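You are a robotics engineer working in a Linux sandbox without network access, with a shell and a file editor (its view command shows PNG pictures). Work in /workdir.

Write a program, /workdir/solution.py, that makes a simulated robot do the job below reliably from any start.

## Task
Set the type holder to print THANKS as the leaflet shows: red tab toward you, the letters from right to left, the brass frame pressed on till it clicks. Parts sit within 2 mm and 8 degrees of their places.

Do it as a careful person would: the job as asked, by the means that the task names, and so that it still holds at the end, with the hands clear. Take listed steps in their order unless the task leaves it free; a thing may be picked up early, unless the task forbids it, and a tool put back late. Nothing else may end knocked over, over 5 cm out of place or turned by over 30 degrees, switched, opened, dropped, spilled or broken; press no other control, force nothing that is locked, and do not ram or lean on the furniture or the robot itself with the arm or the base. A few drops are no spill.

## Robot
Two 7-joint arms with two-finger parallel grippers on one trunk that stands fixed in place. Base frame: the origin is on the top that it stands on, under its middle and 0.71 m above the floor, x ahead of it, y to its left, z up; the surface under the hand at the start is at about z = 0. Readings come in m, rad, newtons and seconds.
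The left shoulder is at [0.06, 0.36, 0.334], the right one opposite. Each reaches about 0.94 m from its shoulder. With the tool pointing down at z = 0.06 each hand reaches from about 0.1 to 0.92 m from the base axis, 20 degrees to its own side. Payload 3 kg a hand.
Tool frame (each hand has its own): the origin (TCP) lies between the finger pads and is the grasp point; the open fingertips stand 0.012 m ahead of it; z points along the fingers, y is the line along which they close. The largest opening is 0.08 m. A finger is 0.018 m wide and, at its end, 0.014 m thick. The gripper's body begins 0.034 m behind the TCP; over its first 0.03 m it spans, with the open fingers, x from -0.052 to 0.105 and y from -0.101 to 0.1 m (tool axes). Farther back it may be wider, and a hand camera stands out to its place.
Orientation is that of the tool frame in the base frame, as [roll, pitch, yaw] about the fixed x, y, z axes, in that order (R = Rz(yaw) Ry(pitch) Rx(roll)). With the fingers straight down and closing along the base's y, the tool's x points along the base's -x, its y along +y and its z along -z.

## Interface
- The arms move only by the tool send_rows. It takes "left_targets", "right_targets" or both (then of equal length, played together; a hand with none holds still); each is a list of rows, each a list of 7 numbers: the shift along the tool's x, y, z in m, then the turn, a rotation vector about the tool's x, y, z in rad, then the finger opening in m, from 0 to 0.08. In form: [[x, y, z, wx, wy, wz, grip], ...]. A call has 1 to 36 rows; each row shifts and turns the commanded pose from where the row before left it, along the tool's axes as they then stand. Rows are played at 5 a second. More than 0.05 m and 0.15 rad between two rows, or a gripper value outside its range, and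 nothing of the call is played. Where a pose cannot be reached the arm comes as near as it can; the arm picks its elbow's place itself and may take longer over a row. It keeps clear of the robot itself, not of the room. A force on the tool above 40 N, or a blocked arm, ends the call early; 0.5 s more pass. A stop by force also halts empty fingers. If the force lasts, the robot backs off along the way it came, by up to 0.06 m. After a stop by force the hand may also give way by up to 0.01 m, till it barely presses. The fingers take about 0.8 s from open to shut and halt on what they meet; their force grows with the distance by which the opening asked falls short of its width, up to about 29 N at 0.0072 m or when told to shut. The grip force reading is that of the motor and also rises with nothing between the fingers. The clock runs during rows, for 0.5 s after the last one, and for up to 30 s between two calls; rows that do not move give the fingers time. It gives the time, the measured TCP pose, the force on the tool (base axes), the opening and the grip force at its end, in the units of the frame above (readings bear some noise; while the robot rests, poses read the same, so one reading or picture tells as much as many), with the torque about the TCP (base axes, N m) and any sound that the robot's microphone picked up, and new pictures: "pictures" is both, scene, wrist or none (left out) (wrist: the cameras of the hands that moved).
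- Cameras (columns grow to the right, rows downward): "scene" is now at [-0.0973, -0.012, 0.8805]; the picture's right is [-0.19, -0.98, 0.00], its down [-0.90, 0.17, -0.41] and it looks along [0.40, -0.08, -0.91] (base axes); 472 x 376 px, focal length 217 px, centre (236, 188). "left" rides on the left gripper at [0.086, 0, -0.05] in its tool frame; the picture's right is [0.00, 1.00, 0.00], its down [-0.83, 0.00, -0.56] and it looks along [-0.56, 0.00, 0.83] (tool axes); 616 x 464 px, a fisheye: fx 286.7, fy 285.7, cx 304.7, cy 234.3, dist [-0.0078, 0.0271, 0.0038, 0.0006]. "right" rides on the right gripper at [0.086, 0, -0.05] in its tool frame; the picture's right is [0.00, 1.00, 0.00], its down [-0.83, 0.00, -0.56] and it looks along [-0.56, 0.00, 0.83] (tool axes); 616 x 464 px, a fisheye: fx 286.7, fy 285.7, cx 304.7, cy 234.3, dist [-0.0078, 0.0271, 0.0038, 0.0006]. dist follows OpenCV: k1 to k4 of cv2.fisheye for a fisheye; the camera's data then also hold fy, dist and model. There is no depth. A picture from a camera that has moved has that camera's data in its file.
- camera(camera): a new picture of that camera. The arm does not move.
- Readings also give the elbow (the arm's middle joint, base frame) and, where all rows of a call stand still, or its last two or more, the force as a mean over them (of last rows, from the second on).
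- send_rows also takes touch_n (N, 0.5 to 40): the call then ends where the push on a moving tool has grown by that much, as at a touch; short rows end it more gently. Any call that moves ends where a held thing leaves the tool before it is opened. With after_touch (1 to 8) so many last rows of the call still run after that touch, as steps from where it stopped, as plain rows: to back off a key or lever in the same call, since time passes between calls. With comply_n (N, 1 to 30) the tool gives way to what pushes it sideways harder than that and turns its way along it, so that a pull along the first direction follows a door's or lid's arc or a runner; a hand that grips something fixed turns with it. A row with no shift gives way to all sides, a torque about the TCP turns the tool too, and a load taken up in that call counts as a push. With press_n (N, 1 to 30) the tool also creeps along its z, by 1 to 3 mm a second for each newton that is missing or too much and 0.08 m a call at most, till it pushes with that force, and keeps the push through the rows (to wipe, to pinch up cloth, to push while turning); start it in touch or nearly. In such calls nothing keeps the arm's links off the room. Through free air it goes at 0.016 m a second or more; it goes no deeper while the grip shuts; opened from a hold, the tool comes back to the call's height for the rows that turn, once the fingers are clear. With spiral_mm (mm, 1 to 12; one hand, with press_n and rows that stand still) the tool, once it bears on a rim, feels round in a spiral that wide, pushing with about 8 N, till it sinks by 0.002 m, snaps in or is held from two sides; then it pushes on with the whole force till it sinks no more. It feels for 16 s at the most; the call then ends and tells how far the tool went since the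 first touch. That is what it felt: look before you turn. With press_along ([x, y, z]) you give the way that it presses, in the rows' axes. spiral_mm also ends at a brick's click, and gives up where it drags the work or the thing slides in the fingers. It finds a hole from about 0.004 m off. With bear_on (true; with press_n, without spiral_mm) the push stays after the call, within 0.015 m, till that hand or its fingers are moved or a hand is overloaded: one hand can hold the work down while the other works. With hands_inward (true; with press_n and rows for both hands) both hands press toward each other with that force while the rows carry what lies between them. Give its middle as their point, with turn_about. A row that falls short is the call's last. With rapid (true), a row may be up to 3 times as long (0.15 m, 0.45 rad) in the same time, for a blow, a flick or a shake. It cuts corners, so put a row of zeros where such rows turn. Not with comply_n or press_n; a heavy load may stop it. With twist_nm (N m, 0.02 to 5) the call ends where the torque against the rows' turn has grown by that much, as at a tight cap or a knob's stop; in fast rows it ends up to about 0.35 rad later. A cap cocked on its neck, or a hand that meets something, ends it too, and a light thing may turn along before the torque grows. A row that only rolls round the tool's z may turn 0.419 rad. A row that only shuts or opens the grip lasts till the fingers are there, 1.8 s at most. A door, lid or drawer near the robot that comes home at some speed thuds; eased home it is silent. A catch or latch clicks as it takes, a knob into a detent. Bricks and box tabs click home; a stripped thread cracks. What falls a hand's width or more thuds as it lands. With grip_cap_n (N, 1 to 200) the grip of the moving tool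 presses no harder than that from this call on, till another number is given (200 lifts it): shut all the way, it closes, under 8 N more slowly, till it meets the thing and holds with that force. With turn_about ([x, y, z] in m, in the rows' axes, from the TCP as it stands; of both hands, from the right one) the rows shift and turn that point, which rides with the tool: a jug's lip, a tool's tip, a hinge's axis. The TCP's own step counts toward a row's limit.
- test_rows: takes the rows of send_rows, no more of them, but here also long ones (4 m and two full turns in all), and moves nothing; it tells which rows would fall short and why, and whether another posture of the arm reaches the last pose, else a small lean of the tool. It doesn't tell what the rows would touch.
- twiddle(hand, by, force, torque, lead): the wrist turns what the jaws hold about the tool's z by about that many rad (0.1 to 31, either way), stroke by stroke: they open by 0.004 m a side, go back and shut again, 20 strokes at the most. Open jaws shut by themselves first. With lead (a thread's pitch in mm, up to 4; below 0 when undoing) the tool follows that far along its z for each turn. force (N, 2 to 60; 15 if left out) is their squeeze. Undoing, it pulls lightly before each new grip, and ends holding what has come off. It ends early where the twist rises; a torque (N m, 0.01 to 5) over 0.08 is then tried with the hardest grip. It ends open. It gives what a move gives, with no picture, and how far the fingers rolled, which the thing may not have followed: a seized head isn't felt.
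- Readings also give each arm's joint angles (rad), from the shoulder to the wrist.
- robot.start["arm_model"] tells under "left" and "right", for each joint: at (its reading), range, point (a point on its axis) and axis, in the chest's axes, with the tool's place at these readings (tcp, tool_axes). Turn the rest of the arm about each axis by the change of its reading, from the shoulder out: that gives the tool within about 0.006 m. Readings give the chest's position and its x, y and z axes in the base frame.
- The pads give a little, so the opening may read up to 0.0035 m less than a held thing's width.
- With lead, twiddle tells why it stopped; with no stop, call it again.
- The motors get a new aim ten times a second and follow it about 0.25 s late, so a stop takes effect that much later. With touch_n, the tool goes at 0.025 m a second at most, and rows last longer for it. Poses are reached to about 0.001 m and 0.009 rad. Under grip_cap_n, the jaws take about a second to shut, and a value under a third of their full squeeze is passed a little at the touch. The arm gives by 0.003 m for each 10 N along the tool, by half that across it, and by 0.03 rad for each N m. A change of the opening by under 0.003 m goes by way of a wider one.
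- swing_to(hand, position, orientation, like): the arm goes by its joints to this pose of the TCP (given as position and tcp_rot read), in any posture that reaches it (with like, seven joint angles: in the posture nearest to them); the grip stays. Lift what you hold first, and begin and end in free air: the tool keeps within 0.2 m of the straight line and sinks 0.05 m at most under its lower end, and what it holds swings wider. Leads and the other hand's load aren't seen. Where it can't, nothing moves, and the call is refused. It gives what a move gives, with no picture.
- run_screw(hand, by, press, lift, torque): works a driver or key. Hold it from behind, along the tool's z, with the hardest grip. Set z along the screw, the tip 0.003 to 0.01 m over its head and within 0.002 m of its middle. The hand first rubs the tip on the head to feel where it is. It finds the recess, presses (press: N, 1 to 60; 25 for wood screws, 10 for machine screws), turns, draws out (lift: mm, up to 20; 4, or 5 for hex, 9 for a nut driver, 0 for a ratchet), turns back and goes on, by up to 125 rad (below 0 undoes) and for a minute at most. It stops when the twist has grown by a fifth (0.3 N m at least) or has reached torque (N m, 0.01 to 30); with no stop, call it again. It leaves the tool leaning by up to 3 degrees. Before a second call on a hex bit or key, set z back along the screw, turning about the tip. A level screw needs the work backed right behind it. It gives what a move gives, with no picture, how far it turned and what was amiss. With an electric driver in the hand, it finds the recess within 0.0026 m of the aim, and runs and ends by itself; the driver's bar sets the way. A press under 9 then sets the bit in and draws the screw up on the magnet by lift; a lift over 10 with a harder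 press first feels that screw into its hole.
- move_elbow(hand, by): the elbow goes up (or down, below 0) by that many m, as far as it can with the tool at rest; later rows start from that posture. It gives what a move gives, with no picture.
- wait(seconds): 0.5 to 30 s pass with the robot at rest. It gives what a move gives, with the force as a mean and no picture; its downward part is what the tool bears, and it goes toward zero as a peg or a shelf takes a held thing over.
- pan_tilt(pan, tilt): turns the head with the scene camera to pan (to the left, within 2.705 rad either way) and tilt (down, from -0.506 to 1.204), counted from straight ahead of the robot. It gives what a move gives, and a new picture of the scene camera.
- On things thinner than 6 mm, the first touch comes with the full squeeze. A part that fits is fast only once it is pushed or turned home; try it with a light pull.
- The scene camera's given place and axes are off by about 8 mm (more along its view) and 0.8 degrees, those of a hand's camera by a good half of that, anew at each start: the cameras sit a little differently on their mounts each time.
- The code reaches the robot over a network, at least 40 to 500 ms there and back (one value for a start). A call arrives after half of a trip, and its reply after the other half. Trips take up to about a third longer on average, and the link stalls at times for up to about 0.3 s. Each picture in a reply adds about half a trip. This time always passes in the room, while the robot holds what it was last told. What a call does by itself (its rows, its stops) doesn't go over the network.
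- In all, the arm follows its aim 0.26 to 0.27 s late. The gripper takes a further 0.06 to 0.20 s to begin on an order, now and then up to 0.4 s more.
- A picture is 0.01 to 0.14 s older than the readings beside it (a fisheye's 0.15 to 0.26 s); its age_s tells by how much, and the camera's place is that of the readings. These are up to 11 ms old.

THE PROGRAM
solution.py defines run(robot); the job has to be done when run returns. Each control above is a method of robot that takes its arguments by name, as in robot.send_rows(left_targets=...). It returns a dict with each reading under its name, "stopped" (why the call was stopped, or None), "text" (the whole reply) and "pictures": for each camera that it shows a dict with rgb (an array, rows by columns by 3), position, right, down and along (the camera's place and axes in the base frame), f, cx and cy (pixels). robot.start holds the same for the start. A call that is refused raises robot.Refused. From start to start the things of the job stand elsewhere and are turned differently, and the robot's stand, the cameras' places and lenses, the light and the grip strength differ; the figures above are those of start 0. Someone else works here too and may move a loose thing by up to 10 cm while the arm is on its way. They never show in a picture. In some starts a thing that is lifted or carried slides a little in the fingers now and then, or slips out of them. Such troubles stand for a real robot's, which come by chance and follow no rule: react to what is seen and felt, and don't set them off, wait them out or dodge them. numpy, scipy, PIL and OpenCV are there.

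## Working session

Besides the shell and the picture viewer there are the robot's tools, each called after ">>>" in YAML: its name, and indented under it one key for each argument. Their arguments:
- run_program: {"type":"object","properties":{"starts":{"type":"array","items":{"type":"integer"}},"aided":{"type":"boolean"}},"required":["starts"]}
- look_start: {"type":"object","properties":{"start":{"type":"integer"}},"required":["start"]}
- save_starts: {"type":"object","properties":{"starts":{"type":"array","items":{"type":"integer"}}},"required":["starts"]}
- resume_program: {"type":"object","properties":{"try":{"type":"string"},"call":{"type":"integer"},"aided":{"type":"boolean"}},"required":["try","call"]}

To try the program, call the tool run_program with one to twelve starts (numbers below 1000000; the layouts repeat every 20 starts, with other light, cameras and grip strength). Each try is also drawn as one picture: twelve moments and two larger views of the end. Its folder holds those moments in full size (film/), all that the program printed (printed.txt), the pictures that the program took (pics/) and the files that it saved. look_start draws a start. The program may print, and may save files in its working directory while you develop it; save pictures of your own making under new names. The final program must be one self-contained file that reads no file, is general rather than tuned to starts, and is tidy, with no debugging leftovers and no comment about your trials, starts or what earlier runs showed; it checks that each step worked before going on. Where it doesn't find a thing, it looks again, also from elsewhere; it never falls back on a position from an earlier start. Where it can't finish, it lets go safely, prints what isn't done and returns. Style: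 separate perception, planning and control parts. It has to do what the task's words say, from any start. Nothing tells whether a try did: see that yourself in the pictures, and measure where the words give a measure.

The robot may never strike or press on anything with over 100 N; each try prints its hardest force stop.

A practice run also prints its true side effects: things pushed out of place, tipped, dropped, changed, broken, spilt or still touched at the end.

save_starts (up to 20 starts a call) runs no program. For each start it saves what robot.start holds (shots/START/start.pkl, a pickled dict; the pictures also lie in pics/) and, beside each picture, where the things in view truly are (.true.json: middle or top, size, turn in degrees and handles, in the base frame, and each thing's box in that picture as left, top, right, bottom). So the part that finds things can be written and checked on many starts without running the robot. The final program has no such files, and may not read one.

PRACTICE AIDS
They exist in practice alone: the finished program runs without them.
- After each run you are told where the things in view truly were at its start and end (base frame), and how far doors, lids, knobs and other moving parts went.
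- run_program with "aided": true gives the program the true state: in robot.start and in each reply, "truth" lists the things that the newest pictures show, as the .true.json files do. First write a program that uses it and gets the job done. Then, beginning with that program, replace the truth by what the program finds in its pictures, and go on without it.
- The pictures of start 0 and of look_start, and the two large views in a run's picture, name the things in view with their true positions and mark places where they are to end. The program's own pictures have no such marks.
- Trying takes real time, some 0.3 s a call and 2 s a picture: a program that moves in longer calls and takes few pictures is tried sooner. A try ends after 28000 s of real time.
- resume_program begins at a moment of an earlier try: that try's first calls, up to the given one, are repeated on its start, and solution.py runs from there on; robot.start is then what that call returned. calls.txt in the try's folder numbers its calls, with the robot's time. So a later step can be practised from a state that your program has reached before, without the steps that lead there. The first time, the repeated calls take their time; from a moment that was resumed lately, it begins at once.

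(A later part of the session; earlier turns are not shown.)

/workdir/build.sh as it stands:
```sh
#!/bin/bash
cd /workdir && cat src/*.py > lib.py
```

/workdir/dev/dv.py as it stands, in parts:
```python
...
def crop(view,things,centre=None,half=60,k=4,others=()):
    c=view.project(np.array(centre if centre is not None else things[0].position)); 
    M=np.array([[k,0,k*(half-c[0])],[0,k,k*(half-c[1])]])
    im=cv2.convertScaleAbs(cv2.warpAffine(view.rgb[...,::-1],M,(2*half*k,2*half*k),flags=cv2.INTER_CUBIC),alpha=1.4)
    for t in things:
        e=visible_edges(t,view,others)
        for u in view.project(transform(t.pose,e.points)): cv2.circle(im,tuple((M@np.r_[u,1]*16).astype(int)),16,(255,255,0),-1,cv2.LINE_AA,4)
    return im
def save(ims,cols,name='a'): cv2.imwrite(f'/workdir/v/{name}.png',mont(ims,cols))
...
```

```bash
cd /workdir; cat src/n_job.py src/l_handling.py src/hh_tracking.py
```

```text
# =============================================================================
# The job: step by step
# =============================================================================
MOST_SURVEYS, MOST_STEPS_PER_PART, MOST_REACH_TESTS = 14, 10, 12


def is_at(thing, places):
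    return any(np.linalg.norm(thing.position - place) < 6 * MM for place in places)


class Job:
    def __init__(self, robot):
        self.robot = robot
        self.arms = [Arm(robot, side) for side in ("right", "left")]
        self.surveyor = Surveyor(self.arms)
        self.scene = self.mover = None
        self.looked_at, self.steps = [], 0

    def make_way_for(self, arm):
        for other in self.arms:
            if other is not arm:
                other.park()
        arm.unwind()

    def forget_refusals(self):
        for arm in self.arms:
            arm.reach.refused = []

    def advance(self, thing, room_for=None):
        """Take the thing one stage further, or out of another plan's way; whether that could be tried.

        The longer a part takes, the more risk is accepted.
        """
        for _ in range(MOST_REACH_TESTS):
            planner = Planner(self.scene, self.arms, thing, room_for=room_for)
            plans = planner.plans(SAFE_COST + 0.25 * self.steps)
            if not plans:
                break
            plan = plans[0]
            self.make_way_for(plan.arm)
            mover = self.mover = Mover(self.scene, planner.terrain, plan)
            if mover.can_reach(plan.take, plan.leave) and mover.approach():
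                mover.carry_out()
                return True
            plan.arm.reach.refused.append(plan.leave if mover.can_reach(plan.take) else plan.take)
        return False

    def clear_way_for(self, thing):
        """Set aside a part of the stamp that keeps the thing from being moved; whether there was one."""
        movable = [other for other in (*self.scene.word_blocks(), self.scene.frame) if other is not thing]
        plans = Planner(self.scene, self.arms, thing, ignored=movable).plans()[:100]
        blockers = [[other for other in movable if other.gap_to(space).min() < 12 * MM]
                    for space in (plan.space for plan in plans)]
        blocked = [(plan, others) for plan, others in zip(plans, blockers) if others]
        plan, others = min(blocked, key=lambda pair: len(pair[1]), default=(None, []))
        return any(self.advance(other, plan) for other in others)

    def read_next_letter(self):
        """Look closely at a block whose letter is unread or seen twice; whether there was one."""
        scene = self.scene
        letters = [block.letter for block in scene.blocks + scene.seated]
        for block in scene.blocks:
            if (block.letter and letters.count(block.letter) == 1) or is_at(block, self.looked_at):
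                continue
            self.looked_at.append(block.position)
            for arm, tool in letter_views(scene, self.arms, block)[:3]:
                self.make_way_for(arm)
                route = Terrain(scene).route(arm.reach, arm.aim, tool, FULL_OPENING)
                if arm.can_follow(route):
                    arm.opening = FULL_OPENING
                    view, others = arm.look(*route), scene.near(block)
                    with contextlib.suppress(Trouble):
                        scene.replace(block, reread(find_again(block, view, others), view, others))
                    return True
        return False

    def step(self):
        """One move of the job, in its order: the holder, the letters, the frame."""
        scene, missing = self.scene, self.scene.missing_letters()
        if not holder_is_ready(scene):
            things = [scene.holder]
        elif missing:
            things = [block for block in scene.blocks if block.letter == missing[0]]
            if not things and self.read_next_letter():
                return
            things = things or [block for block in scene.blocks if not block.letter]
        else:
            things = [scene.frame]
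        if not things:
            raise Trouble(f"the {missing[0]} is not to be seen")
        if not (any(map(self.advance, things)) or any(map(self.clear_way_for, things))):
            self.forget_refusals()
            raise Trouble(f"there is no way to take the {things[0].shape.name}")
        self.steps += 1

    def learn_from_trouble(self):
        """Shun the tool pose at which things went wrong."""
        mover = self.mover
        if mover and (mover.trying is not None or mover.is_holding):
            mover.arm.reach.refused.append(mover.plan.leave if mover.trying is None else mover.trying)

    def work(self, jitter):
        self.scene = self.surveyor.survey(jitter, self.scene)
        self.looked_at, self.steps = [], 0
        while not self.scene.frame_is_pressed:
            if self.steps == MOST_STEPS_PER_PART:
                raise Trouble("the job is making no headway")
            filled = len(self.scene.filled)
            self.step()
            if len(self.scene.filled) > filled:
                self.steps = 0
                self.forget_refusals()

    def clear_hands(self):
        """Put back what is held and park both hands, as far as that can be done."""
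        actions = ([self.mover.put_back] if self.mover else []) + [arm.park for arm in self.arms]
        self.mover = None
        for action in actions:
            with contextlib.suppress(Trouble, self.robot.Refused):
                action()

    def run(self):
        jitters = np.random.default_rng(0).uniform(-1, 1, (MOST_SURVEYS, 3)) * (0.03, 0.03, 0.01)
        jitters[0] = 0
        for jitter in jitters:
            try:
                self.work(jitter)
                self.clear_hands()
                print(f"Done: the holder is set for {WORD} and the frame is on.")
                return
            except (Trouble, self.robot.Refused, ValueError) as trouble:
                print(f"Looking again: {trouble}")
                self.learn_from_trouble()
                self.clear_hands()
        missing = self.scene.missing_letters() if self.scene else WORD
        print(f"Not done: letters not set: {' '.join(missing) or 'none'}; the frame is not on.")


def run(robot):
    Job(robot).run()
# =============================================================================
# Control: picking up and putting down
# =============================================================================
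HOVER = 45 * MM
SQUEEZE = 9 * MM
TOUCH_FORCE = 5


class Mover:
    """Carries out one plan, looking before and after each part of it."""

    def __init__(self, scene, terrain, plan):
        self.scene, self.terrain, self.plan = scene, terrain, plan
        self.arm, self.thing, self.grips = plan.arm, plan.thing, plan.grips
        self.held = self.taken_at = self.trying = None

    def route(self, end):
        return self.terrain.route(self.arm.reach, self.arm.aim, end, self.grips.opening, self.held)

    def tool_for(self, thing_pose):
        return thing_pose @ inverse(self.held.pose)

    def can_reach(self, *tools):
        """Whether the arm can go down to these poses, one after the other."""
        poses = [self.arm.aim]
        for tool in tools:
            hover = self.grips.backed_off(tool, HOVER)
            poses += self.terrain.route(self.arm.reach, poses[-1], hover, self.grips.opening)
            poses += [tool, raised(tool, HOVER)]
        return self.arm.can_follow(poses[1:])

    @property
    def is_holding(self):
        return self.held is not None and self.arm.gap > self.grips.width - 3.5 * MM

    def check_grip(self):
        if not self.is_holding or self.arm.gap > self.grips.opening - 4 * MM:
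            raise Trouble(f"the {self.thing.shape.name} is not held as it should be")

    def approach(self):
        """Bring the hand over the thing; whether the arm can go on from the posture that it arrives in."""
        arm, plan = self.arm, self.plan
        hover = self.grips.backed_off(plan.take, HOVER)
        arm.opening, self.trying = self.grips.opening, plan.take
        arm.move(*self.route(hover))
        if not self.can_reach(plan.take, plan.leave):
            arm.come_down_straight(hover)
        self.trying = None
        return self.can_reach(plan.take, plan.leave)

    def reach_for(self):
        """Bring the open fingers round the thing; it as it is seen, or None if that calls for a new plan."""
        arm, thing, hold = self.arm, self.thing, self.plan.hold
        view, others = arm.look(), self.scene.near(thing)
        seen = find_again(thing, view, others)
        read = reread(seen, view, others)
        has_moved = seat_error(read, thing.pose, read.letter in HALF_TURN_LETTERS) > 4 * MM
        if has_moved or read.letter != thing.letter:
            self.scene.replace(thing, read)
            return None
        target = self.trying = seen.pose @ hold
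        near = self.grips.backed_off(target, 28 * MM)
        arm.move(near)
        arm.settle(near, (0.5 if self.grips.through_window else 1.2) * MM)
        if not arm.feel_toward(arm.aim @ inverse(arm.tool) @ target, TOUCH_FORCE, 5 * MM):
            arm.settle(target, MM, 2)
        elif arm.height_over(target) < 2 * MM:
            arm.move(raised(arm.aim, MM))
        else:
            raise Trouble(f"the fingers met something beside the {thing.shape.name}")
        return seen

    def take_hold(self, seen):
        arm, hold = self.arm, self.plan.hold
        arm.grip(self.grips.width - SQUEEZE, self.grips.force)
        self.taken_at = arm.tool
        self.held = seen.at(inverse(hold @ nudge(offset(seen.pose @ hold, arm.tool) * (1, 0, 1, 0, 1, 0))))
        self.check_grip()

    def lift(self):
        self.arm.move(raised(self.arm.aim, HOVER), step=0.015)
        self.check_grip()
        self.trying = None

    def let_go(self):
        """Open the fingers and draw back."""
        self.arm.grip(self.grips.opening)
        self.held = None
        self.arm.move(self.grips.backed_off(self.arm.aim, HOVER), step=0.02)

    def set_down(self):
        tool = self.tool_for(self.plan.goal)
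        self.arm.move(*self.route(raised(tool, HOVER)))
        self.check_grip()
        self.arm.move(raised(tool, 12 * MM), step=0.02)
        self.arm.feel_toward(raised(tool, -6 * MM), 2.5, MM)
        self.let_go()
        view, expected = self.arm.look(), self.thing.at(self.plan.rest)
        others = self.scene.near(expected, self.thing)
        seen = find_again(expected, view, others, 12 * MM, range(-36, 37, 6))
        self.scene.replace(self.thing, reread(seen, view, others))

    def put_back(self):
        """After trouble: leave what is still held where it came from, else below the hand."""
        arm = self.arm
        if self.is_holding and distance(arm.tool, self.taken_at) > 5 * MM:
            with contextlib.suppress(Trouble):
                arm.move(raised(arm.aim, 30 * MM))
                arm.move(*self.route(raised(self.taken_at, HOVER)))
                arm.move(raised(self.taken_at, 8 * MM), step=0.02)
        if self.is_holding:
            arm.feel_toward(raised(arm.aim, self.taken_at[2, 3] - arm.aim[2, 3] - 15 * MM), 2.5, MM)
        if self.held:
            self.let_go()

    def aim_at_seat(self, seat, outlook):
        """From the outlook, see the holder and the held thing together; the tool's pose for the seat."""
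        scene = self.scene
        view = self.arm.look(*self.route(outlook @ self.tool_for(scene.holder.pose @ seat)))
        self.check_grip()
        self.held = find_held(self.held, view)
        in_hand = self.held.at(view.tool @ self.held.pose)
        others = [in_hand, *scene.seated, *scene.near(scene.holder, self.thing)]
        scene.holder = find_again(scene.holder, view, others, yaws=(-3, 0, 3))
        return self.tool_for(scene.holder.pose @ seat)

    def line_up(self, tool, height):
        """Go across till over the pose, then down to this height above it."""
        arm, above = self.arm, raised(tool, height)
        arm.move(raised(tool, arm.aim[2, 3] - tool[2, 3]), above, step=0.02)
        arm.settle(above, 0.4 * MM, 4)

    def insert_block(self):
        arm, scene, index = self.arm, self.scene, WORD.index(self.thing.letter)
        seat = inverse(scene.holder.pose) @ self.plan.goal
        for _ in range(3):
            tool = self.aim_at_seat(seat, shift(z=36 * MM))
            self.line_up(tool, POCKET_DEPTH + 3 * MM)
            arm.feel_toward(arm.aim @ inverse(arm.tool) @ raised(tool, -3 * MM), TOUCH_FORCE, MM)
            if arm.height_over(tool) > 2 * MM:
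                arm.press(10, spiral_mm=3)
            if arm.height_over(tool) < 3 * MM:
                break
            arm.move(raised(arm.aim, 25 * MM), step=0.01)
        else:
            raise Trouble(f"the {WORD[index]} does not go into its pocket")
        self.let_go()
        view = arm.look()
        others = scene.near(scene.holder, self.thing) + scene.seated
        placed_block = self.thing.at(scene.holder.pose @ seat)
        scene.holder = find_again(scene.holder, view, [placed_block, *others], yaws=(-3, 0, 3))
        block = pocket_block(scene.holder, index, [view], others)
        if not (block and is_seated(block, scene.holder, index)):
            raise Trouble(f"the {WORD[index]} does not sit in its pocket")
        scene.blocks.remove(self.thing)
        scene.filled.add(index)

    def press_home(self, tool):
        """Press the frame down toward this pose and, if it goes home, let go and look; whether it did."""
        arm, scene = self.arm, self.scene
        clicked = arm.press(14, spiral_mm=3)
        if not clicked and arm.height_over(tool) < 8 * MM:
            clicked = arm.press(25)
        if not clicked and arm.height_over(tool) > MM:
            return False
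        pressed = self.thing.at(tool @ self.held.pose)
        self.let_go()
        view = arm.look()
        seen = find_again(pressed, view, scene.seated)
        scene.frame = seen if clicked else fit(seen, [view], LOOSE, scene.seated)
        if not frame_is_on(scene.frame, scene.holder, PRESSED_ON):
            raise Trouble("the frame does not sit on the holder")
        scene.frame_is_pressed = True
        return True

    def put_frame_on(self):
        arm, scene = self.arm, self.scene
        seat = inverse(scene.holder.pose) @ self.plan.goal
        sides = [shift(*side * scene.holder.pose[:2, 1], 42 * MM) for side in (-75 * MM, 75 * MM)]
        tools = [side @ self.tool_for(self.plan.goal) for side in sides]
        costs = [distance(tool, arm.tool) + (arm.reach.strain(tool) > 1) for tool in tools]
        outlook = sides[np.argmin(costs)]
        for _ in range(3):
            tool = self.aim_at_seat(seat, outlook)
            self.line_up(tool, 18 * MM)
            if self.press_home(tool):
                return
            arm.move(raised(tool, 42 * MM), step=0.01)
        raise Trouble("the frame does not click on")

    def carry_out(self):
        seen = self.reach_for()
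        if not seen:
            return
        self.take_hold(seen)
        lies_loosely_on = seen.shape is FRAME and frame_is_on(seen, self.scene.holder, LOOSELY_ON)
        if lies_loosely_on and not self.plan.stages_left and self.press_home(self.tool_for(self.plan.goal)):
            return
        self.lift()
        if self.plan.stages_left:
            self.set_down()
        elif self.thing.shape is BLOCK:
            self.insert_block()
        else:
            self.put_frame_on()
# =============================================================================
# Perception: following a known thing in a single close view
# =============================================================================
NEARLY_RESTING = spread(4, 0.25, 2, 6)
LEAST_SCORE = {BLOCK: 0.35, HOLDER: 0.55, FRAME: 0.45}


def score_of(thing, view, others):
    """How well the view bears the thing out; a block has to show its letter or else its wood."""
    shows_letter = thing.letter and read_letter(thing, [view], others)[0].letter == thing.letter
    return (block_score if thing.shape is BLOCK and not shows_letter else agreement)(thing, [view], others)


def find_again(thing, view, others, span=5 * MM, yaws=(0,)):
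    """The thing as the view shows it near where it should be; Trouble if it is not there."""
    prior = RESTING if tilt_of(thing.pose) < DEG else NEARLY_RESTING
    guesses = [thing, snap(thing, [view], span, yaws)]
    found = [fit(guess, [view], prior, others, (5, 4, 3, 2, 2)) for guess in guesses]
    scores = [score_of(each, view, others) for each in found]
    if max(scores) < LEAST_SCORE[thing.shape]:
        raise Trouble(f"the {thing.shape.name} is not where it was")
    return found[int(scores[1] > scores[0] + 0.05)]


def reread(thing, view, others):
    """A block with its letter as a close view shows it, if that leaves no doubt."""
    if thing.shape is not BLOCK:
        return thing
    block, sureness = read_letter(thing, [view], others)
    return block if block.letter and (sureness or 0) > 0.86 else thing


def find_held(held, view):
    """How a thing lies between the fingers, in the tool's frame; it may have slid or turned."""
    level_axes = turn(z=yaw_of(view.tool @ FINGERS_DOWN))[:3, :3]
    # A slide toward the camera or away from it hardly shows, so it has to fit clearly better.
    slides = [(0, 0.5, 0)] + [(aside, 2.5, 0.05 + 0.002 * abs(aside)) for aside in range(-12, 13, 3)]
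    found = []
    for (aside, aside_play, doubt), drop, angle in itertools.product(slides, (0, 3, 6), (0, -8, 8)):
        play = np.r_[np.array([aside_play, 0.4, 2.5]) * MM, np.array([0.3, 5, 0.3]) * DEG]
        prior = block_diag(level_axes.T, level_axes.T) / play[:, None]
        slid = pose(level_axes @ (aside, 0, -drop) * MM) @ view.tool @ turn(y=angle * DEG) @ held.pose
        guess = fit(held.at(slid), [view], prior, reaches=(6, 4, 3, 2))
        found.append((agreement(guess, [view]) - doubt - 0.004 * drop - 0.002 * abs(angle), guess))
    score, best = max(found, key=lambda pair: pair[0])
    if score < 0.3:
        raise Trouble(f"the {held.shape.name} is not seen between the fingers")
    return best.at(inverse(view.tool) @ best.pose)
```

```bash
cd /workdir; ./build.sh; cp lib.py solution.py; rm -rf src_bak_059; cp -r src src_bak_059; cp lib.py cand_059.py; grep -n "truth\|pickle\|open(" solution.py; head -30 solution.py
```

```text
"""Set the type holder to print THANKS and press the brass frame on.

Parts of the program, in order: geometry, models of the things, perception,
planning, control, and the job itself. Poses are 4 x 4 matrices; lengths are in
metres and angles in radians.
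"""
import contextlib
import functools
import itertools
from dataclasses import dataclass, field, replace

import cv2
import numpy as np
from numpy.lib.stride_tricks import sliding_window_view
from scipy import ndimage
from scipy.linalg import block_diag
from scipy.spatial import ConvexHull, cKDTree
from scipy.spatial.transform import Rotation

# =============================================================================
# Geometry
# =============================================================================
MM = 0.001
DEG = np.pi / 180
UP = np.array([0.0, 0.0, 1.0])
FINGERS_DOWN = np.diag([-1.0, 1.0, -1.0, 1.0])
inverse = np.linalg.inv


def pose(position=(0, 0, 0), axes=None):
```

>>> run_program:
  starts: [130,131,132,133,134,135,136,137,138,139]

```text
start 130: the program ran to its end; ended at 395 s after 239 calls; force stops 0; side effects: none; picture: runs/059_start130/film.png
truly, at the start (base frame, m): type holder middle [0.295, -0.04, 0.023], turned -90.0 degrees; letter t block middle [0.27, 0.081, 0.026], turned 135.0 degrees; letter h block middle [0.386, -0.117, 0.026], turned 97.0 degrees; letter a block middle [0.444, 0.1, 0.024], turned -129.0 degrees; letter n block middle [0.504, 0.076, 0.014], turned -43.0 degrees; letter k block middle [0.514, -0.009, 0.014], turned -80.0 degrees; letter s block middle [0.274, -0.152, 0.026], turned 33.0 degrees; brass frame middle [0.223, -0.04, 0.02], turned -90.0 degrees; stamp leaflet middle [0.683, 0.14, 0.133], turned -90.0 degrees; olive gel pen cap middle [0.45, 0.114, 0.004], turned 81.0 degrees; phone stand middle [0.452, -0.273, 0.037], turned -114.0 degrees; frosted gel pen cap middle [0.369, 0.137, 0.004], turned -102.0 degrees; plain twin-tip pen cap middle [0.372, 0.212, 0.004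], turned -142.0 degrees; peach gel pen cap middle [0.357, 0.194, 0.005], turned -170.0 degrees; thick marker cap middle [0.342, 0.163, 0.007], turned -125.0 degrees; letter e block middle [0.38, -0.01, 0.026], turned -90.0 degrees
truly, at the end (base frame, m): type holder middle [0.296, -0.042, 0.023], turned -90.0 degrees; letter t block middle [0.302, -0.1, 0.036], turned -90.0 degrees; letter h block middle [0.301, -0.076, 0.036], turned 90.0 degrees; letter a block middle [0.301, -0.053, 0.036], turned -89.0 degrees; letter n block middle [0.301, -0.03, 0.036], turned -90.0 degrees; letter k block middle [0.301, -0.007, 0.036], turned -89.0 degrees; letter s block middle [0.3, 0.017, 0.036], turned 90.0 degrees; brass frame middle [0.301, -0.041, 0.03], turned -90.0 degrees; pen holder middle [0.477, 0.526, 0.051], turned -83.0 degrees; wooden pen tray middle [0.285, -0.6, 0.012], turned 0.0 degrees; grey rollerball pen middle [0.334, 0.515, 0.005], turned -92.0 degrees; thick black marker middle [0.332, 0.453, 0.008], turned -97.0 degrees; aqua click pen middle [0.4, 0.456, 0.005], turned -104.0 degrees; black brush pen middle [0.373, 0.434, 0.005], turned -98.0 degrees
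truly, parts that move: pen button slides from 0 (shut) to 5 (open) mm: -0 at the start, -0 to -0 on the way, -0 at the end; right table drawer slides from 0 (shut) to 280 (open) mm: 0 at the start, 0 to 0 on the way, 0 at the end
Done: the holder is set for THANKS and the frame is on.

start 131: the program ran to its end; ended at 726 s after 376 calls; force stops 0; side effects: none; picture: runs/059_start131/film.png
truly, at the start (base frame, m): type holder middle [0.245, 0.01, 0.023], turned -90.0 degrees; letter t block middle [0.473, -0.095, 0.014], turned 155.0 degrees; letter h block middle [0.196, -0.164, 0.014], turned -7.0 degrees; letter a block middle [0.353, -0.013, 0.026], turned 158.0 degrees; letter n block middle [0.37, 0.16, 0.015], turned -142.0 degrees; letter k block middle [0.292, -0.145, 0.014], turned -64.0 degrees; letter s block middle [0.341, -0.08, 0.026], turned 178.0 degrees; brass frame middle [0.173, 0.01, 0.02], turned -90.0 degrees; stamp leaflet middle [0.581, 0.253, 0.133], turned -85.0 degrees; flask lid middle [0.717, -0.138, 0.147], turned -90.0 degrees; frosted glass bowl middle [0.693, -0.32, 0.021], turned -90.0 degrees; vacuum flask middle [0.717, -0.138, 0.073], turned -90.0 degrees; remote control middle [0.679, -0.192, 0.007], turned -99.0 degrees; phone stand middle [0.402, -0.223, 0.037], turned -114.0 degrees; olive gel pen cap middle [0.4, 0.163, 0.004], turned 81.0 degrees; wiping cloth middle [0.475, -0.57, 0.001], its own corners [[0.376, -0.462, 0.001], [0.365, -0.655, 0.003], [0.561, -0.669, 0.004], [0.573, -0.475, 0.003]], 100% lying open
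truly, at the end (base frame, m): type holder middle [0.245, 0.01, 0.023], turned -90.0 degrees; letter t block middle [0.25, -0.049, 0.036], turned -90.0 degrees; letter h block middle [0.25, -0.026, 0.036], turned 90.0 degrees; letter a block middle [0.25, -0.002, 0.036], turned -90.0 degrees; letter n block middle [0.25, 0.021, 0.036], turned 90.0 degrees; letter k block middle [0.25, 0.045, 0.036], turned -90.0 degrees; letter s block middle [0.25, 0.068, 0.036], turned 90.0 degrees; brass frame middle [0.25, 0.009, 0.03], turned -90.0 degrees; pen holder middle [0.427, 0.576, 0.051], turned -83.0 degrees; grey rollerball pen middle [0.284, 0.565, 0.005], turned -92.0 degrees; aqua click pen middle [0.35, 0.506, 0.005], turned -104.0 degrees; olive gel pen middle [0.283, 0.529, 0.004], turned -94.0 degrees; thick black marker middle [0.282, 0.503, 0.008], turned -97.0 degrees; wooden pen tray middle [0.235, -0.55, 0.012], turned 0.0 degrees; black brush pen middle [0.323, 0.484, 0.005], turned -98.0 degrees; black double marker middle [0.317, 0.472, 0.005], turned -99.0 degrees
Looking again: the right hand did not get there (stopped in row 13 (right hand): the held thing left the tool)
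Looking again: the right hand did not get there (stopped in row 1 (right hand): the held thing left the tool)
Done: the holder is set for THANKS and the frame is on.

start 132: the program ran to its end; ended at 762 s after 350 calls; force stops 0; side effects: none; picture: runs/059_start132/film.png
truly, at the start (base frame, m): type holder middle [0.32, -0.117, 0.023], turned -87.0 degrees; letter t block middle [0.462, -0.155, 0.012], turned 168.0 degrees; letter h block middle [0.518, -0.115, 0.014], turned 112.0 degrees; letter a block middle [0.511, 0.114, 0.014], turned 72.0 degrees; letter n block middle [0.227, 0.129, 0.026], turned 171.0 degrees; letter k block middle [0.436, 0.082, 0.026], turned 175.0 degrees; letter s block middle [0.501, 0.027, 0.014], turned 58.0 degrees; brass frame middle [0.223, 0.01, 0.02], turned -90.0 degrees; stamp leaflet middle [0.656, 0.148, 0.133], turned -92.0 degrees; frosted glass bowl middle [0.743, -0.32, 0.021], turned -90.0 degrees; flask lid middle [0.767, -0.138, 0.147], turned -90.0 degrees; phone stand middle [0.452, -0.223, 0.037], turned -114.0 degrees; remote control middle [0.729, -0.192, 0.007], turned -99.0 degrees; olive gel pen cap middle [0.45, 0.164, 0.004], turned 81.0 degrees; vacuum flask middle [0.767, -0.138, 0.073], turned -90.0 degrees; wiping cloth middle [0.525, -0.57, 0.001], its own corners [[0.426, -0.462, 0.001], [0.415, -0.655, 0.003], [0.611, -0.669, 0.004], [0.623, -0.475, 0.003]], 100% lying open
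truly, at the end (base frame, m): type holder middle [0.311, -0.045, 0.023], turned -90.0 degrees; letter t block middle [0.316, -0.104, 0.036], turned -90.0 degrees; letter h block middle [0.316, -0.08, 0.036], turned -90.0 degrees; letter a block middle [0.316, -0.057, 0.036], turned -90.0 degrees; letter n block middle [0.316, -0.034, 0.036], turned 90.0 degrees; letter k block middle [0.316, -0.01, 0.036], turned -90.0 degrees; letter s block middle [0.316, 0.013, 0.036], turned -90.0 degrees; brass frame middle [0.316, -0.045, 0.03], turned -90.0 degrees; pen holder middle [0.477, 0.575, 0.051], turned -84.0 degrees; grey rollerball pen middle [0.334, 0.565, 0.005], turned -92.0 degrees; wooden pen tray middle [0.285, -0.55, 0.012], turned 0.0 degrees; thick black marker middle [0.332, 0.503, 0.008], turned -97.0 degrees; aqua click pen middle [0.4, 0.506, 0.005], turned -104.0 degrees; black brush pen middle [0.373, 0.484, 0.005], turned -98.0 degrees; peach gel pen middle [0.346, 0.465, 0.005], turned -99.0 degrees; grey twin-tip pen middle [0.337, 0.456, 0.004], turned -100.0 degrees
truly, parts that move: pen button slides from 0 (shut) to 5 (open) mm: -0 at the start, -0 to -0 on the way, -0 at the end
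Looking again: the block is not where it was
Done: the holder is set for THANKS and the frame is on.

start 133: the program ran to its end; ended at 542 s after 305 calls; force stops 0; side effects: none; picture: runs/059_start133/film.png
truly, at the start (base frame, m): type holder middle [0.313, 0.086, 0.023], turned -92.0 degrees; letter t block middle [0.403, 0.155, 0.026], turned -2.0 degrees; letter h block middle [0.395, 0.244, 0.012], turned 14.0 degrees; letter a block middle [0.504, 0.277, 0.014], turned 175.0 degrees; letter n block middle [0.46, 0.296, 0.012], turned 162.0 degrees; letter k block middle [0.513, -0.01, 0.018], turned -119.0 degrees; letter s block middle [0.392, -0.015, 0.026], turned 81.0 degrees; brass frame middle [0.241, 0.088, 0.02], turned -92.0 degrees; flask lid middle [0.767, -0.038, 0.147], turned -90.0 degrees; long grey twin marker cap middle [0.363, 0.427, 0.012], turned -88.0 degrees; charcoal pencil guard middle [0.369, 0.443, 0.004], turned -88.0 degrees; long red twin marker cap middle [0.362, 0.434, 0.005], turned -88.0 degrees; sketching pencil guard middle [0.373, 0.409, 0.004], turned -90.0 degrees; stamp leaflet middle [0.652, 0.292, 0.133], turned -87.0 degrees; blue gel pen cap middle [0.35, 0.416, 0.009], turned -89.0 degrees; long fine liner cap middle [0.361, 0.401, 0.005], turned -90.0 degrees
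truly, at the end (base frame, m): type holder middle [0.313, 0.086, 0.023], turned -92.0 degrees; letter t block middle [0.316, 0.028, 0.036], turned -92.0 degrees; letter h block middle [0.317, 0.051, 0.036], turned -92.0 degrees; letter a block middle [0.318, 0.074, 0.036], turned -92.0 degrees; letter n block middle [0.318, 0.097, 0.036], turned 89.0 degrees; letter k block middle [0.319, 0.121, 0.036], turned -92.0 degrees; letter s block middle [0.32, 0.144, 0.036], turned 88.0 degrees; brass frame middle [0.318, 0.086, 0.03], turned -92.0 degrees; pen holder middle [0.477, 0.676, 0.051], turned -83.0 degrees; thick black marker middle [0.332, 0.603, 0.008], turned -97.0 degrees; black brush pen middle [0.373, 0.584, 0.005], turned -98.0 degrees; long double marker cap middle [0.302, 0.583, 0.006], turned 81.0 degrees; peach gel pen middle [0.346, 0.565, 0.005], turned -99.0 degrees; grey twin-tip pen middle [0.337, 0.556, 0.004], turned -100.0 degrees; black sign pen middle [0.357, 0.539, 0.005], turned -99.0 degrees; grey rollerball pen middle [0.334, 0.665, 0.005], turned -92.0 degrees
truly, parts that move: pen button slides from 0 (shut) to 5 (open) mm: -0 at the start, -0 to -0 on the way, -0 at the end
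Done: the holder is set for THANKS and the frame is on.

start 134: the program ran to its end; ended at 450 s after 256 calls; force stops 0; side effects: none; picture: runs/059_start134/film.png
truly, at the start (base frame, m): type holder middle [0.305, -0.001, 0.023], turned -92.0 degrees; letter t block middle [0.51, 0.037, 0.018], turned 72.0 degrees; letter h block middle [0.262, -0.121, 0.026], turned 19.0 degrees; letter a block middle [0.331, 0.166, 0.012], turned 157.0 degrees; letter n block middle [0.405, 0.187, 0.014], turned 103.0 degrees; letter k block middle [0.341, -0.124, 0.026], turned -66.0 degrees; letter s block middle [0.455, 0.095, 0.026], turned 111.0 degrees; brass frame middle [0.233, 0.002, 0.02], turned -92.0 degrees; stamp leaflet middle [0.653, 0.178, 0.133], turned -89.0 degrees; long grey twin marker cap middle [0.363, 0.327, 0.012], turned -88.0 degrees; pen holder middle [0.477, 0.576, 0.051], turned -83.0 degrees; charcoal pencil guard middle [0.369, 0.343, 0.004], turned -88.0 degrees; sketching pencil guard middle [0.373, 0.309, 0.004], turned -90.0 degrees; long red twin marker cap middle [0.362, 0.334, 0.005], turned -88.0 degrees; long fine liner cap middle [0.361, 0.301, 0.005], turned -90.0 degrees; blue gel pen cap middle [0.35, 0.316, 0.009], turned -89.0 degrees
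truly, at the end (base frame, m): type holder middle [0.306, -0.001, 0.023], turned -92.0 degrees; letter t block middle [0.309, -0.06, 0.036], turned -92.0 degrees; letter h block middle [0.309, -0.036, 0.036], turned 87.0 degrees; letter a block middle [0.31, -0.013, 0.036], turned -93.0 degrees; letter n block middle [0.311, 0.01, 0.036], turned 87.0 degrees; letter k block middle [0.312, 0.034, 0.036], turned -92.0 degrees; letter s block middle [0.313, 0.057, 0.036], turned 88.0 degrees; brass frame middle [0.311, -0.001, 0.03], turned -93.0 degrees; pen holder middle [0.477, 0.576, 0.051], turned -83.0 degrees; grey rollerball pen middle [0.334, 0.565, 0.005], turned -92.0 degrees; wooden pen tray middle [0.285, -0.55, 0.012], turned 0.0 degrees; thick black marker middle [0.332, 0.503, 0.008], turned -97.0 degrees; aqua click pen middle [0.4, 0.506, 0.005], turned -104.0 degrees; black brush pen middle [0.373, 0.484, 0.005], turned -98.0 degrees; black double marker middle [0.367, 0.472, 0.005], turned -99.0 degrees; peach gel pen middle [0.346, 0.465, 0.005], turned -99.0 degrees
truly, parts that move: pen button slides from 0 (shut) to 5 (open) mm: -0 at the start, -0 to -0 on the way, -0 at the end
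Done: the holder is set for THANKS and the frame is on.

start 135: the program ran to its end; ended at 517 s after 274 calls; force stops 0; side effects: none; picture: runs/059_start135/film.png
truly, at the start (base frame, m): type holder middle [0.295, -0.09, 0.023], turned -90.0 degrees; letter t block middle [0.491, 0.071, 0.012], turned 177.0 degrees; letter h block middle [0.353, -0.105, 0.026], turned 166.0 degrees; letter a block middle [0.501, -0.078, 0.014], turned 42.0 degrees; letter n block middle [0.385, 0.059, 0.014], turned 28.0 degrees; letter k block middle [0.522, -0.152, 0.014], turned 78.0 degrees; letter s block middle [0.357, -0.209, 0.026], turned 153.0 degrees; brass frame middle [0.223, -0.09, 0.02], turned -90.0 degrees; stamp leaflet middle [0.653, 0.136, 0.133], turned -84.0 degrees; phone stand middle [0.452, -0.323, 0.037], turned -114.0 degrees; flask lid middle [0.767, -0.238, 0.147], turned -90.0 degrees; olive gel pen cap middle [0.449, 0.064, 0.004], turned 81.0 degrees; plain twin-tip pen cap middle [0.372, 0.162, 0.004], turned -142.0 degrees; vacuum flask middle [0.767, -0.238, 0.073], turned -90.0 degrees; frosted gel pen cap middle [0.369, 0.087, 0.004], turned -102.0 degrees; remote control middle [0.729, -0.292, 0.007], turned -99.0 degrees
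truly, at the end (base frame, m): type holder middle [0.295, -0.089, 0.023], turned -90.0 degrees; letter t block middle [0.299, -0.148, 0.036], turned -90.0 degrees; letter h block middle [0.3, -0.124, 0.036], turned -90.0 degrees; letter a block middle [0.299, -0.101, 0.036], turned -90.0 degrees; letter n block middle [0.299, -0.078, 0.036], turned 90.0 degrees; letter k block middle [0.3, -0.054, 0.036], turned -90.0 degrees; letter s block middle [0.3, -0.03, 0.036], turned -90.0 degrees; brass frame middle [0.3, -0.089, 0.03], turned -90.0 degrees; pen holder middle [0.477, 0.476, 0.051], turned -83.0 degrees; wooden pen tray middle [0.285, -0.65, 0.012], turned 0.0 degrees; sponge middle [0.27, 0.74, 0.016]; grey rollerball pen middle [0.334, 0.465, 0.005], turned -92.0 degrees
Done: the holder is set for THANKS and the frame is on.

start 136: the program ran to its end; ended at 563 s after 303 calls; force stops 0; side effects: none; picture: runs/059_start136/film.png
truly, at the start (base frame, m): type holder middle [0.232, -0.055, 0.023], turned -87.0 degrees; letter t block middle [0.312, -0.177, 0.026], turned 11.0 degrees; letter h block middle [0.409, -0.209, 0.01], turned 122.0 degrees; letter a block middle [0.373, 0.144, 0.01], turned 31.0 degrees; letter n block middle [0.489, -0.146, 0.014], turned 0.0 degrees; letter k block middle [0.473, -0.105, 0.014], turned -105.0 degrees; letter s block middle [0.262, 0.056, 0.026], turned -7.0 degrees; brass frame middle [0.16, -0.058, 0.02], turned -87.0 degrees; stamp leaflet middle [0.595, 0.194, 0.133], turned -79.0 degrees; flask lid middle [0.717, -0.188, 0.147], turned -90.0 degrees; olive gel pen cap middle [0.4, 0.114, 0.004], turned 81.0 degrees; phone stand middle [0.402, -0.273, 0.037], turned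 -114.0 degrees; vacuum flask middle [0.717, -0.188, 0.073], turned -90.0 degrees; frosted glass bowl middle [0.693, -0.37, 0.021], turned -90.0 degrees; letter l block middle [0.381, -0.078, 0.026], turned -87.0 degrees; remote control middle [0.679, -0.242, 0.007], turned -99.0 degrees
truly, at the end (base frame, m): type holder middle [0.232, -0.055, 0.023], turned -87.0 degrees; letter t block middle [0.24, -0.113, 0.036], turned -87.0 degrees; letter h block middle [0.238, -0.09, 0.036], turned -88.0 degrees; letter a block middle [0.237, -0.067, 0.036], turned -87.0 degrees; letter n block middle [0.237, -0.043, 0.036], turned 92.0 degrees; letter k block middle [0.235, -0.02, 0.036], turned -87.0 degrees; letter s block middle [0.234, 0.003, 0.036], turned -87.0 degrees; brass frame middle [0.237, -0.055, 0.03], turned -87.0 degrees; pen holder middle [0.427, 0.526, 0.051], turned -83.0 degrees; wooden pen tray middle [0.235, -0.6, 0.012], turned 0.0 degrees; grey rollerball pen middle [0.284, 0.515, 0.005], turned -92.0 degrees; wiping cloth middle [0.475, -0.62, 0.001], its own corners [[0.376, -0.512, 0.001], [0.365, -0.705, 0.003], [0.561, -0.719, 0.004], [0.573, -0.525, 0.003]], 100% lying open; aqua click pen middle [0.35, 0.456, 0.005], turned -104.0 degrees; thick black marker middle [0.282, 0.453, 0.008], turned -97.0 degrees; black brush pen middle [0.323, 0.434, 0.005], turned -98.0 degrees
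Looking again: there is no way to take the block
Done: the holder is set for THANKS and the frame is on.

start 137: the program ran to its end; ended at 517 s after 305 calls; force stops 0; side effects: none; picture: runs/059_start137/film.png
truly, at the start (base frame, m): type holder middle [0.245, 0.06, 0.023], turned -90.0 degrees; letter t block middle [0.344, 0.26, 0.01], turned 60.0 degrees; letter h block middle [0.306, -0.009, 0.026], turned 168.0 degrees; letter a block middle [0.319, -0.057, 0.026], turned -19.0 degrees; letter n block middle [0.257, -0.069, 0.026], turned 42.0 degrees; letter k block middle [0.455, 0.127, 0.014], turned -70.0 degrees; letter s block middle [0.407, -0.093, 0.014], turned 108.0 degrees; brass frame middle [0.158, 0.137, 0.017], turned -95.0 degrees; flask lid middle [0.717, -0.088, 0.147], turned -90.0 degrees; stamp leaflet middle [0.59, 0.202, 0.133], turned -90.0 degrees; frosted glass bowl middle [0.693, -0.27, 0.021], turned -90.0 degrees; vacuum flask middle [0.717, -0.088, 0.073], turned -90.0 degrees; remote control middle [0.679, -0.142, 0.007], turned -99.0 degrees; phone stand middle [0.402, -0.173, 0.037], turned -114.0 degrees; olive gel pen cap middle [0.4, 0.214, 0.004], turned 81.0 degrees; letter l block middle [0.393, 0.03, 0.026], turned -90.0 degrees
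truly, at the end (base frame, m): type holder middle [0.245, 0.06, 0.023], turned -90.0 degrees; letter t block middle [0.25, 0.001, 0.036], turned -90.0 degrees; letter h block middle [0.25, 0.025, 0.036], turned -90.0 degrees; letter a block middle [0.25, 0.048, 0.036], turned -90.0 degrees; letter n block middle [0.25, 0.072, 0.036], turned 90.0 degrees; letter k block middle [0.25, 0.095, 0.036], turned -90.0 degrees; letter s block middle [0.25, 0.119, 0.036], turned 90.0 degrees; brass frame middle [0.25, 0.06, 0.03], turned -90.0 degrees; pen holder middle [0.427, 0.626, 0.051], turned -83.0 degrees; aqua click pen middle [0.35, 0.556, 0.005], turned -104.0 degrees; thick black marker middle [0.282, 0.553, 0.008], turned -97.0 degrees; grey rollerball pen middle [0.284, 0.615, 0.005], turned -92.0 degrees; black brush pen middle [0.323, 0.534, 0.005], turned -98.0 degrees; olive gel pen middle [0.283, 0.579, 0.004], turned -94.0 degrees; black double marker middle [0.317, 0.522, 0.005], turned -99.0 degrees; peach gel pen middle [0.296, 0.515, 0.005], turned -99.0 degrees
truly, parts that move: pen button slides from 0 (shut) to 5 (open) mm: -0 at the start, -0 to -0 on the way, -0 at the end
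Looking again: the frame is not held as it should be
Done: the holder is set for THANKS and the frame is on.

start 138: the program ran to its end; ended at 765 s after 383 calls; force stops 0; side effects: none; picture: runs/059_start138/film.png
truly, at the start (base frame, m): type holder middle [0.295, 0.01, 0.023], turned -90.0 degrees; letter t block middle [0.361, 0.171, 0.012], turned -26.0 degrees; letter h block middle [0.422, 0.095, 0.026], turned 39.0 degrees; letter a block middle [0.446, -0.145, 0.01], turned 133.0 degrees; letter n block middle [0.392, -0.115, 0.026], turned -17.0 degrees; letter k block middle [0.298, -0.153, 0.014], turned -55.0 degrees; letter s block middle [0.499, 0.018, 0.018], turned 114.0 degrees; brass frame middle [0.223, 0.01, 0.02], turned -90.0 degrees; stamp leaflet middle [0.648, 0.219, 0.133], turned -94.0 degrees; flask lid middle [0.767, -0.138, 0.147], turned -90.0 degrees; olive gel pen cap middle [0.45, 0.164, 0.004], turned 81.0 degrees; frosted glass bowl middle [0.743, -0.32, 0.021], turned -90.0 degrees; vacuum flask middle [0.767, -0.138, 0.073], turned -90.0 degrees; phone stand middle [0.452, -0.223, 0.037], turned -114.0 degrees; remote control middle [0.729, -0.192, 0.007], turned -99.0 degrees; frosted gel pen cap middle [0.37, 0.19, 0.004], turned -97.0 degrees
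truly, at the end (base frame, m): type holder middle [0.295, 0.01, 0.023], turned -90.0 degrees; letter t block middle [0.301, -0.048, 0.036], turned -90.0 degrees; letter h block middle [0.301, -0.025, 0.036], turned 90.0 degrees; letter a block middle [0.301, -0.002, 0.036], turned -90.0 degrees; letter n block middle [0.3, 0.021, 0.036], turned -89.0 degrees; letter k block middle [0.3, 0.045, 0.036], turned -90.0 degrees; letter s block middle [0.3, 0.068, 0.036], turned 90.0 degrees; brass frame middle [0.3, 0.01, 0.03], turned -90.0 degrees; pen holder middle [0.477, 0.575, 0.051], turned -84.0 degrees; grey rollerball pen middle [0.334, 0.565, 0.005], turned -92.0 degrees; wooden pen tray middle [0.285, -0.55, 0.012], turned 0.0 degrees; thick black marker middle [0.332, 0.503, 0.008], turned -97.0 degrees; aqua click pen middle [0.4, 0.506, 0.005], turned -104.0 degrees; black brush pen middle [0.373, 0.484, 0.005], turned -98.0 degrees; peach gel pen middle [0.346, 0.465, 0.005], turned -99.0 degrees; grey twin-tip pen middle [0.337, 0.456, 0.004], turned -100.0 degrees
truly, parts that move: pen button slides from 0 (shut) to 5 (open) mm: -0 at the start, -0 to -0 on the way, -0 at the end
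Looking again: the block is not where it was
Done: the holder is set for THANKS and the frame is on.

start 139: the program ran to its end; ended at 417 s after 244 calls; force stops 0; side effects: none; picture: runs/059_start139/film.png
truly, at the start (base frame, m): type holder middle [0.287, 0.001, 0.023], turned -88.0 degrees; letter t block middle [0.273, -0.129, 0.026], turned 149.0 degrees; letter h block middle [0.518, -0.113, 0.014], turned 45.0 degrees; letter a block middle [0.402, -0.14, 0.014], turned -100.0 degrees; letter n block middle [0.27, 0.119, 0.026], turned -147.0 degrees; letter k block middle [0.522, 0.0, 0.014], turned -131.0 degrees; letter s block middle [0.408, 0.117, 0.026], turned -27.0 degrees; brass frame middle [0.216, -0.001, 0.02], turned -88.0 degrees; flask lid middle [0.767, -0.138, 0.147], turned -90.0 degrees; plain twin-tip pen cap middle [0.372, 0.262, 0.004], turned -142.0 degrees; olive gel pen cap middle [0.45, 0.164, 0.004], turned 81.0 degrees; peach gel pen cap middle [0.357, 0.244, 0.005], turned -170.0 degrees; long black twin marker cap middle [0.362, 0.281, 0.004], turned -90.0 degrees; long grey twin marker cap middle [0.363, 0.327, 0.012], turned -88.0 degrees; sketching pencil guard middle [0.373, 0.309, 0.004], turned -90.0 degrees; frosted gel pen cap middle [0.369, 0.187, 0.004], turned -102.0 degrees
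truly, at the end (base frame, m): type holder middle [0.288, 0.001, 0.023], turned -88.0 degrees; letter t block middle [0.295, -0.057, 0.036], turned -88.0 degrees; letter h block middle [0.293, -0.035, 0.036], turned 92.0 degrees; letter a block middle [0.293, -0.011, 0.036], turned -88.0 degrees; letter n block middle [0.293, 0.012, 0.036], turned 91.0 degrees; letter k block middle [0.292, 0.036, 0.036], turned -88.0 degrees; letter s block middle [0.291, 0.059, 0.036], turned -88.0 degrees; brass frame middle [0.293, 0.001, 0.03], turned -89.0 degrees; pen holder middle [0.477, 0.576, 0.051], turned -83.0 degrees; grey rollerball pen middle [0.334, 0.565, 0.005], turned -92.0 degrees; wooden pen tray middle [0.285, -0.55, 0.012], turned 0.0 degrees; thick black marker middle [0.332, 0.503, 0.008], turned -97.0 degrees; aqua click pen middle [0.4, 0.506, 0.005], turned -104.0 degrees; black brush pen middle [0.373, 0.484, 0.005], turned -98.0 degrees; peach gel pen middle [0.346, 0.465, 0.005], turned -99.0 degrees; grey twin-tip pen middle [0.337, 0.456, 0.004], turned -100.0 degrees
truly, parts that move: pen button slides from 0 (shut) to 5 (open) mm: -0 at the start, -0 to -0 on the way, -0 at the end
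Done: the holder is set for THANKS and the frame is on.
```

```bash
cd /workdir; cp solution.py final_059.py; ls runs/059_start130 runs/059_start130/film | head -40; cat tab.py | head -40
```

```text
runs/059_start130:
calls.txt
film
film.png
pics
printed.txt
solution.py

runs/059_start130/film:
00_0s.png
01_17s.png
02_43s.png
03_61s.png
04_79s.png
05_127s.png
06_160s.png
07_198s.png
08_234s.png
09_275s.png
10_341s.png
11_395s.png
import json,glob,pickle
for s in range(20):
    th={}
    for c in ['scene','left','right']:
        for t in json.load(open(f'shots/{s}/pics/000_{c}.true.json'))['things']:
            th[t['name']]=t
    st=pickle.load(open(f'shots/{s}/start.pkl','rb'))
    print('== start',s,st['left_position'],st['right_position'],st['head pan, tilt'], st['pictures']['scene']['position'], st['chest position'])
    for n in sorted(th):
        t=th[n]
        if 'letter' in n or 'holder' in n or 'brass' in n or 'leaflet' in n:
            print('   ',n.ljust(18),t['centre'],t['size'],t['yaw'],t['tilt'],t['foot_top_z'], {k:v for k,v in t.items() if k not in ('name','centre','size','yaw','tilt','foot_top_z','box')})
    print('    other:',[(n,th[n]['centre']) for n in sorted(th) if not('letter' in n or 'holder' in n or 'brass' in n or 'leaflet' in n)])
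```

View /workdir/runs/059_start131/film.png

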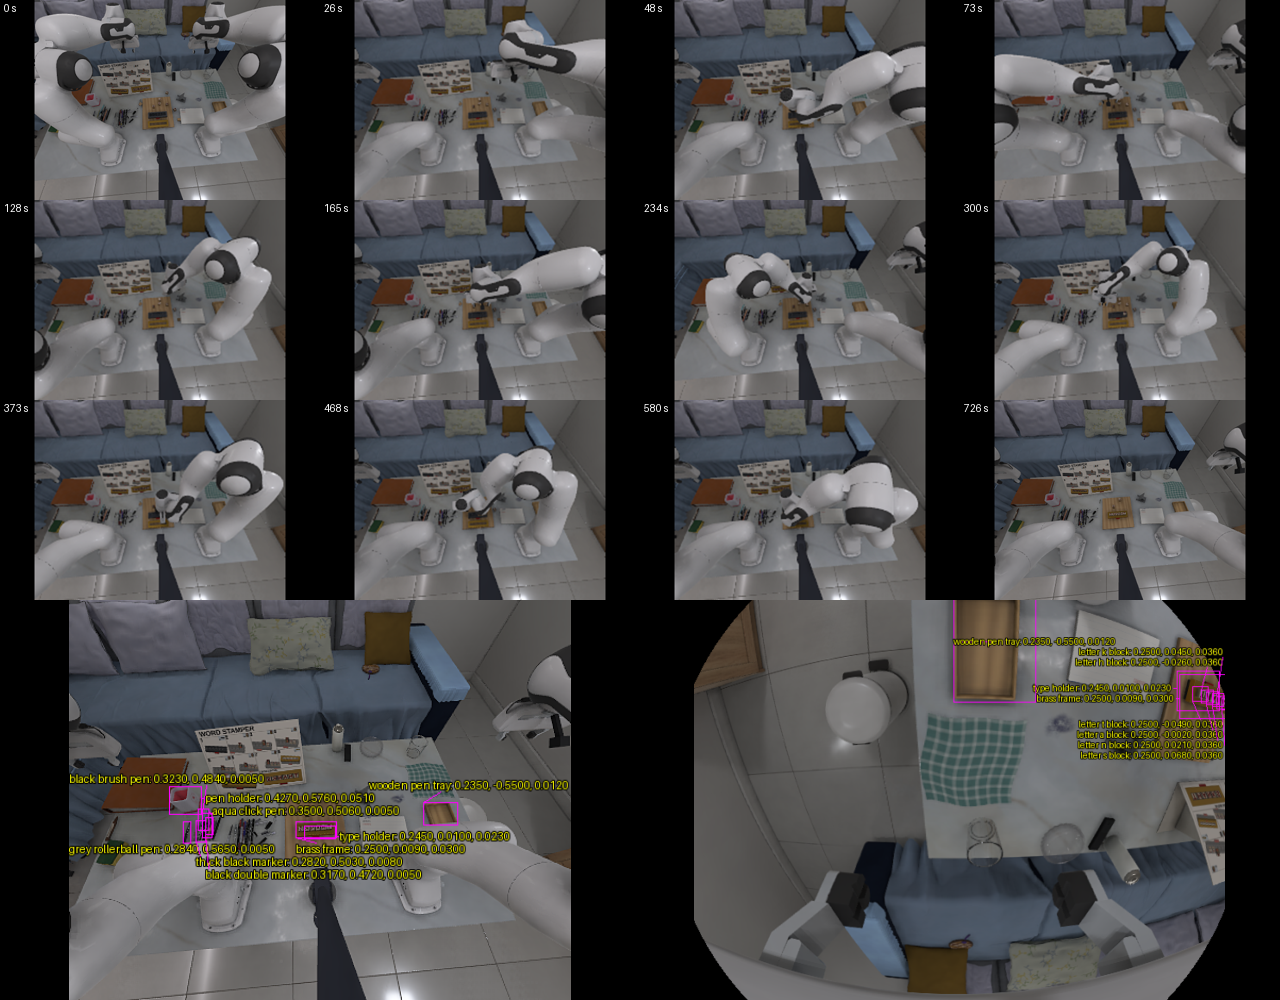

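```bash
cd /workdir; python - <<'E'
import numpy as np, glob
from PIL import Image, ImageDraw
# holder x,y,yaw ; T H A N K S (x,y,yaw) ; frame  -- the true end states reported for run 059
D={130:((296,-42,-90),[(302,-100,-90),(301,-76,90),(301,-53,-89),(301,-30,-90),(301,-7,-89),(300,17,90)],(301,-41,-90)),
131:((245,10,-90),[(250,-49,-90),(250,-26,90),(250,-2,-90),(250,21,90),(250,45,-90),(250,68,90)],(250,9,-90)),
132:((311,-45,-90),[(316,-104,-90),(316,-80,-90),(316,-57,-90),(316,-34,90),(316,-10,-90),(316,13,-90)],(316,-45,-90)),
133:((313,86,-92),[(316,28,-92),(317,51,-92),(318,74,-92),(318,97,89),(319,121,-92),(320,144,88)],(318,86,-92)),
134:((306,-1,-92),[(309,-60,-92),(309,-36,87),(310,-13,-93),(311,10,87),(312,34,-92),(313,57,88)],(311,-1,-93)),
135:((295,-89,-90),[(299,-148,-90),(300,-124,-90),(299,-101,-90),(299,-78,90),(300,-54,-90),(300,-30,-90)],(300,-89,-90)),
136:((232,-55,-87),[(240,-113,-87),(238,-90,-88),(237,-67,-87),(237,-43,92),(235,-20,-87),(234,3,-87)],(237,-55,-87)),
137:((245,60,-90),[(250,1,-90),(250,25,-90),(250,48,-90),(250,72,90),(250,95,-90),(250,119,90)],(250,60,-90)),
138:((295,10,-90),[(301,-48,-90),(301,-25,90),(301,-2,-90),(300,21,-89),(300,45,-90),(300,68,90)],(300,10,-90)),
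139:((288,1,-88),[(295,-57,-88),(293,-35,92),(293,-11,-88),(293,12,91),(292,36,-88),(291,59,-88)],(293,1,-89))}
for s,(h,L,f) in D.items():
    a=np.radians(h[2]+90); ex=np.array([np.cos(a),np.sin(a)]); ey=np.array([-np.sin(a),np.cos(a)])
    c=np.array(h[:2])+5*ex
    e=[np.linalg.norm(np.array(p[:2])-(c+ey*(i-2.5)*23.4)) for i,p in enumerate(L)]+[np.linalg.norm(np.array(f[:2])-c)]
    d=[abs((p[2]-h[2]+m/2)%m-m/2) for p,m in zip(L+[f],(360,180,360,180,360,180,180))]
    print(s,'worst offset %.1f mm, worst turn %d deg'%(max(e),max(d)))
M=Image.new('RGB',(5*308,2*232))
for k,s in enumerate(D):
    P=sorted(p for p in glob.glob(f'runs/059_start{s}/pics/*.png') if 'scene' not in p)
    im=Image.open(P[-1]).convert('RGB').crop((154,150,462,382)); ImageDraw.Draw(im).text((4,4),str(s),fill='yellow')
    M.paste(im,(k%5*308,k//5*232))
M.save('v/end059.png')
E
for s in 131 132 136 137 138; do echo == $s; cat runs/059_start$s/printed.txt; grep -i -c "thud" runs/059_start$s/calls.txt; done; tail -5 runs/059_start131/calls.txt; cmp solution.py runs/059_start139/solution.py && echo same
```

```text
130 worst offset 1.1 mm, worst turn 1 deg
131 worst offset 1.0 mm, worst turn 0 deg
132 worst offset 0.7 mm, worst turn 0 deg
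133 worst offset 0.7 mm, worst turn 1 deg
134 worst offset 0.8 mm, worst turn 1 deg
135 worst offset 1.2 mm, worst turn 0 deg
136 worst offset 0.9 mm, worst turn 1 deg
137 worst offset 0.5 mm, worst turn 0 deg
138 worst offset 1.1 mm, worst turn 1 deg
139 worst offset 1.6 mm, worst turn 1 deg
== 131
Looking again: the right hand did not get there (stopped in row 13 (right hand): the held thing left the tool)
Looking again: the right hand did not get there (stopped in row 1 (right hand): the held thing left the tool)
Done: the holder is set for THANKS and the frame is on.
0
== 132
Looking again: the block is not where it was
Done: the holder is set for THANKS and the frame is on.
0
== 136
Looking again: there is no way to take the block
Done: the holder is set for THANKS and the frame is on.
0
== 137
Looking again: the frame is not held as it should be
Done: the holder is set for THANKS and the frame is on.
0
== 138
Looking again: the block is not where it was
Done: the holder is set for THANKS and the frame is on.
0
372 717.8 s send_rows
373 719.0 s send_rows
374 720.0 s send_rows
375 722.4 s send_rows
376 726.4 s send_rows
same
```

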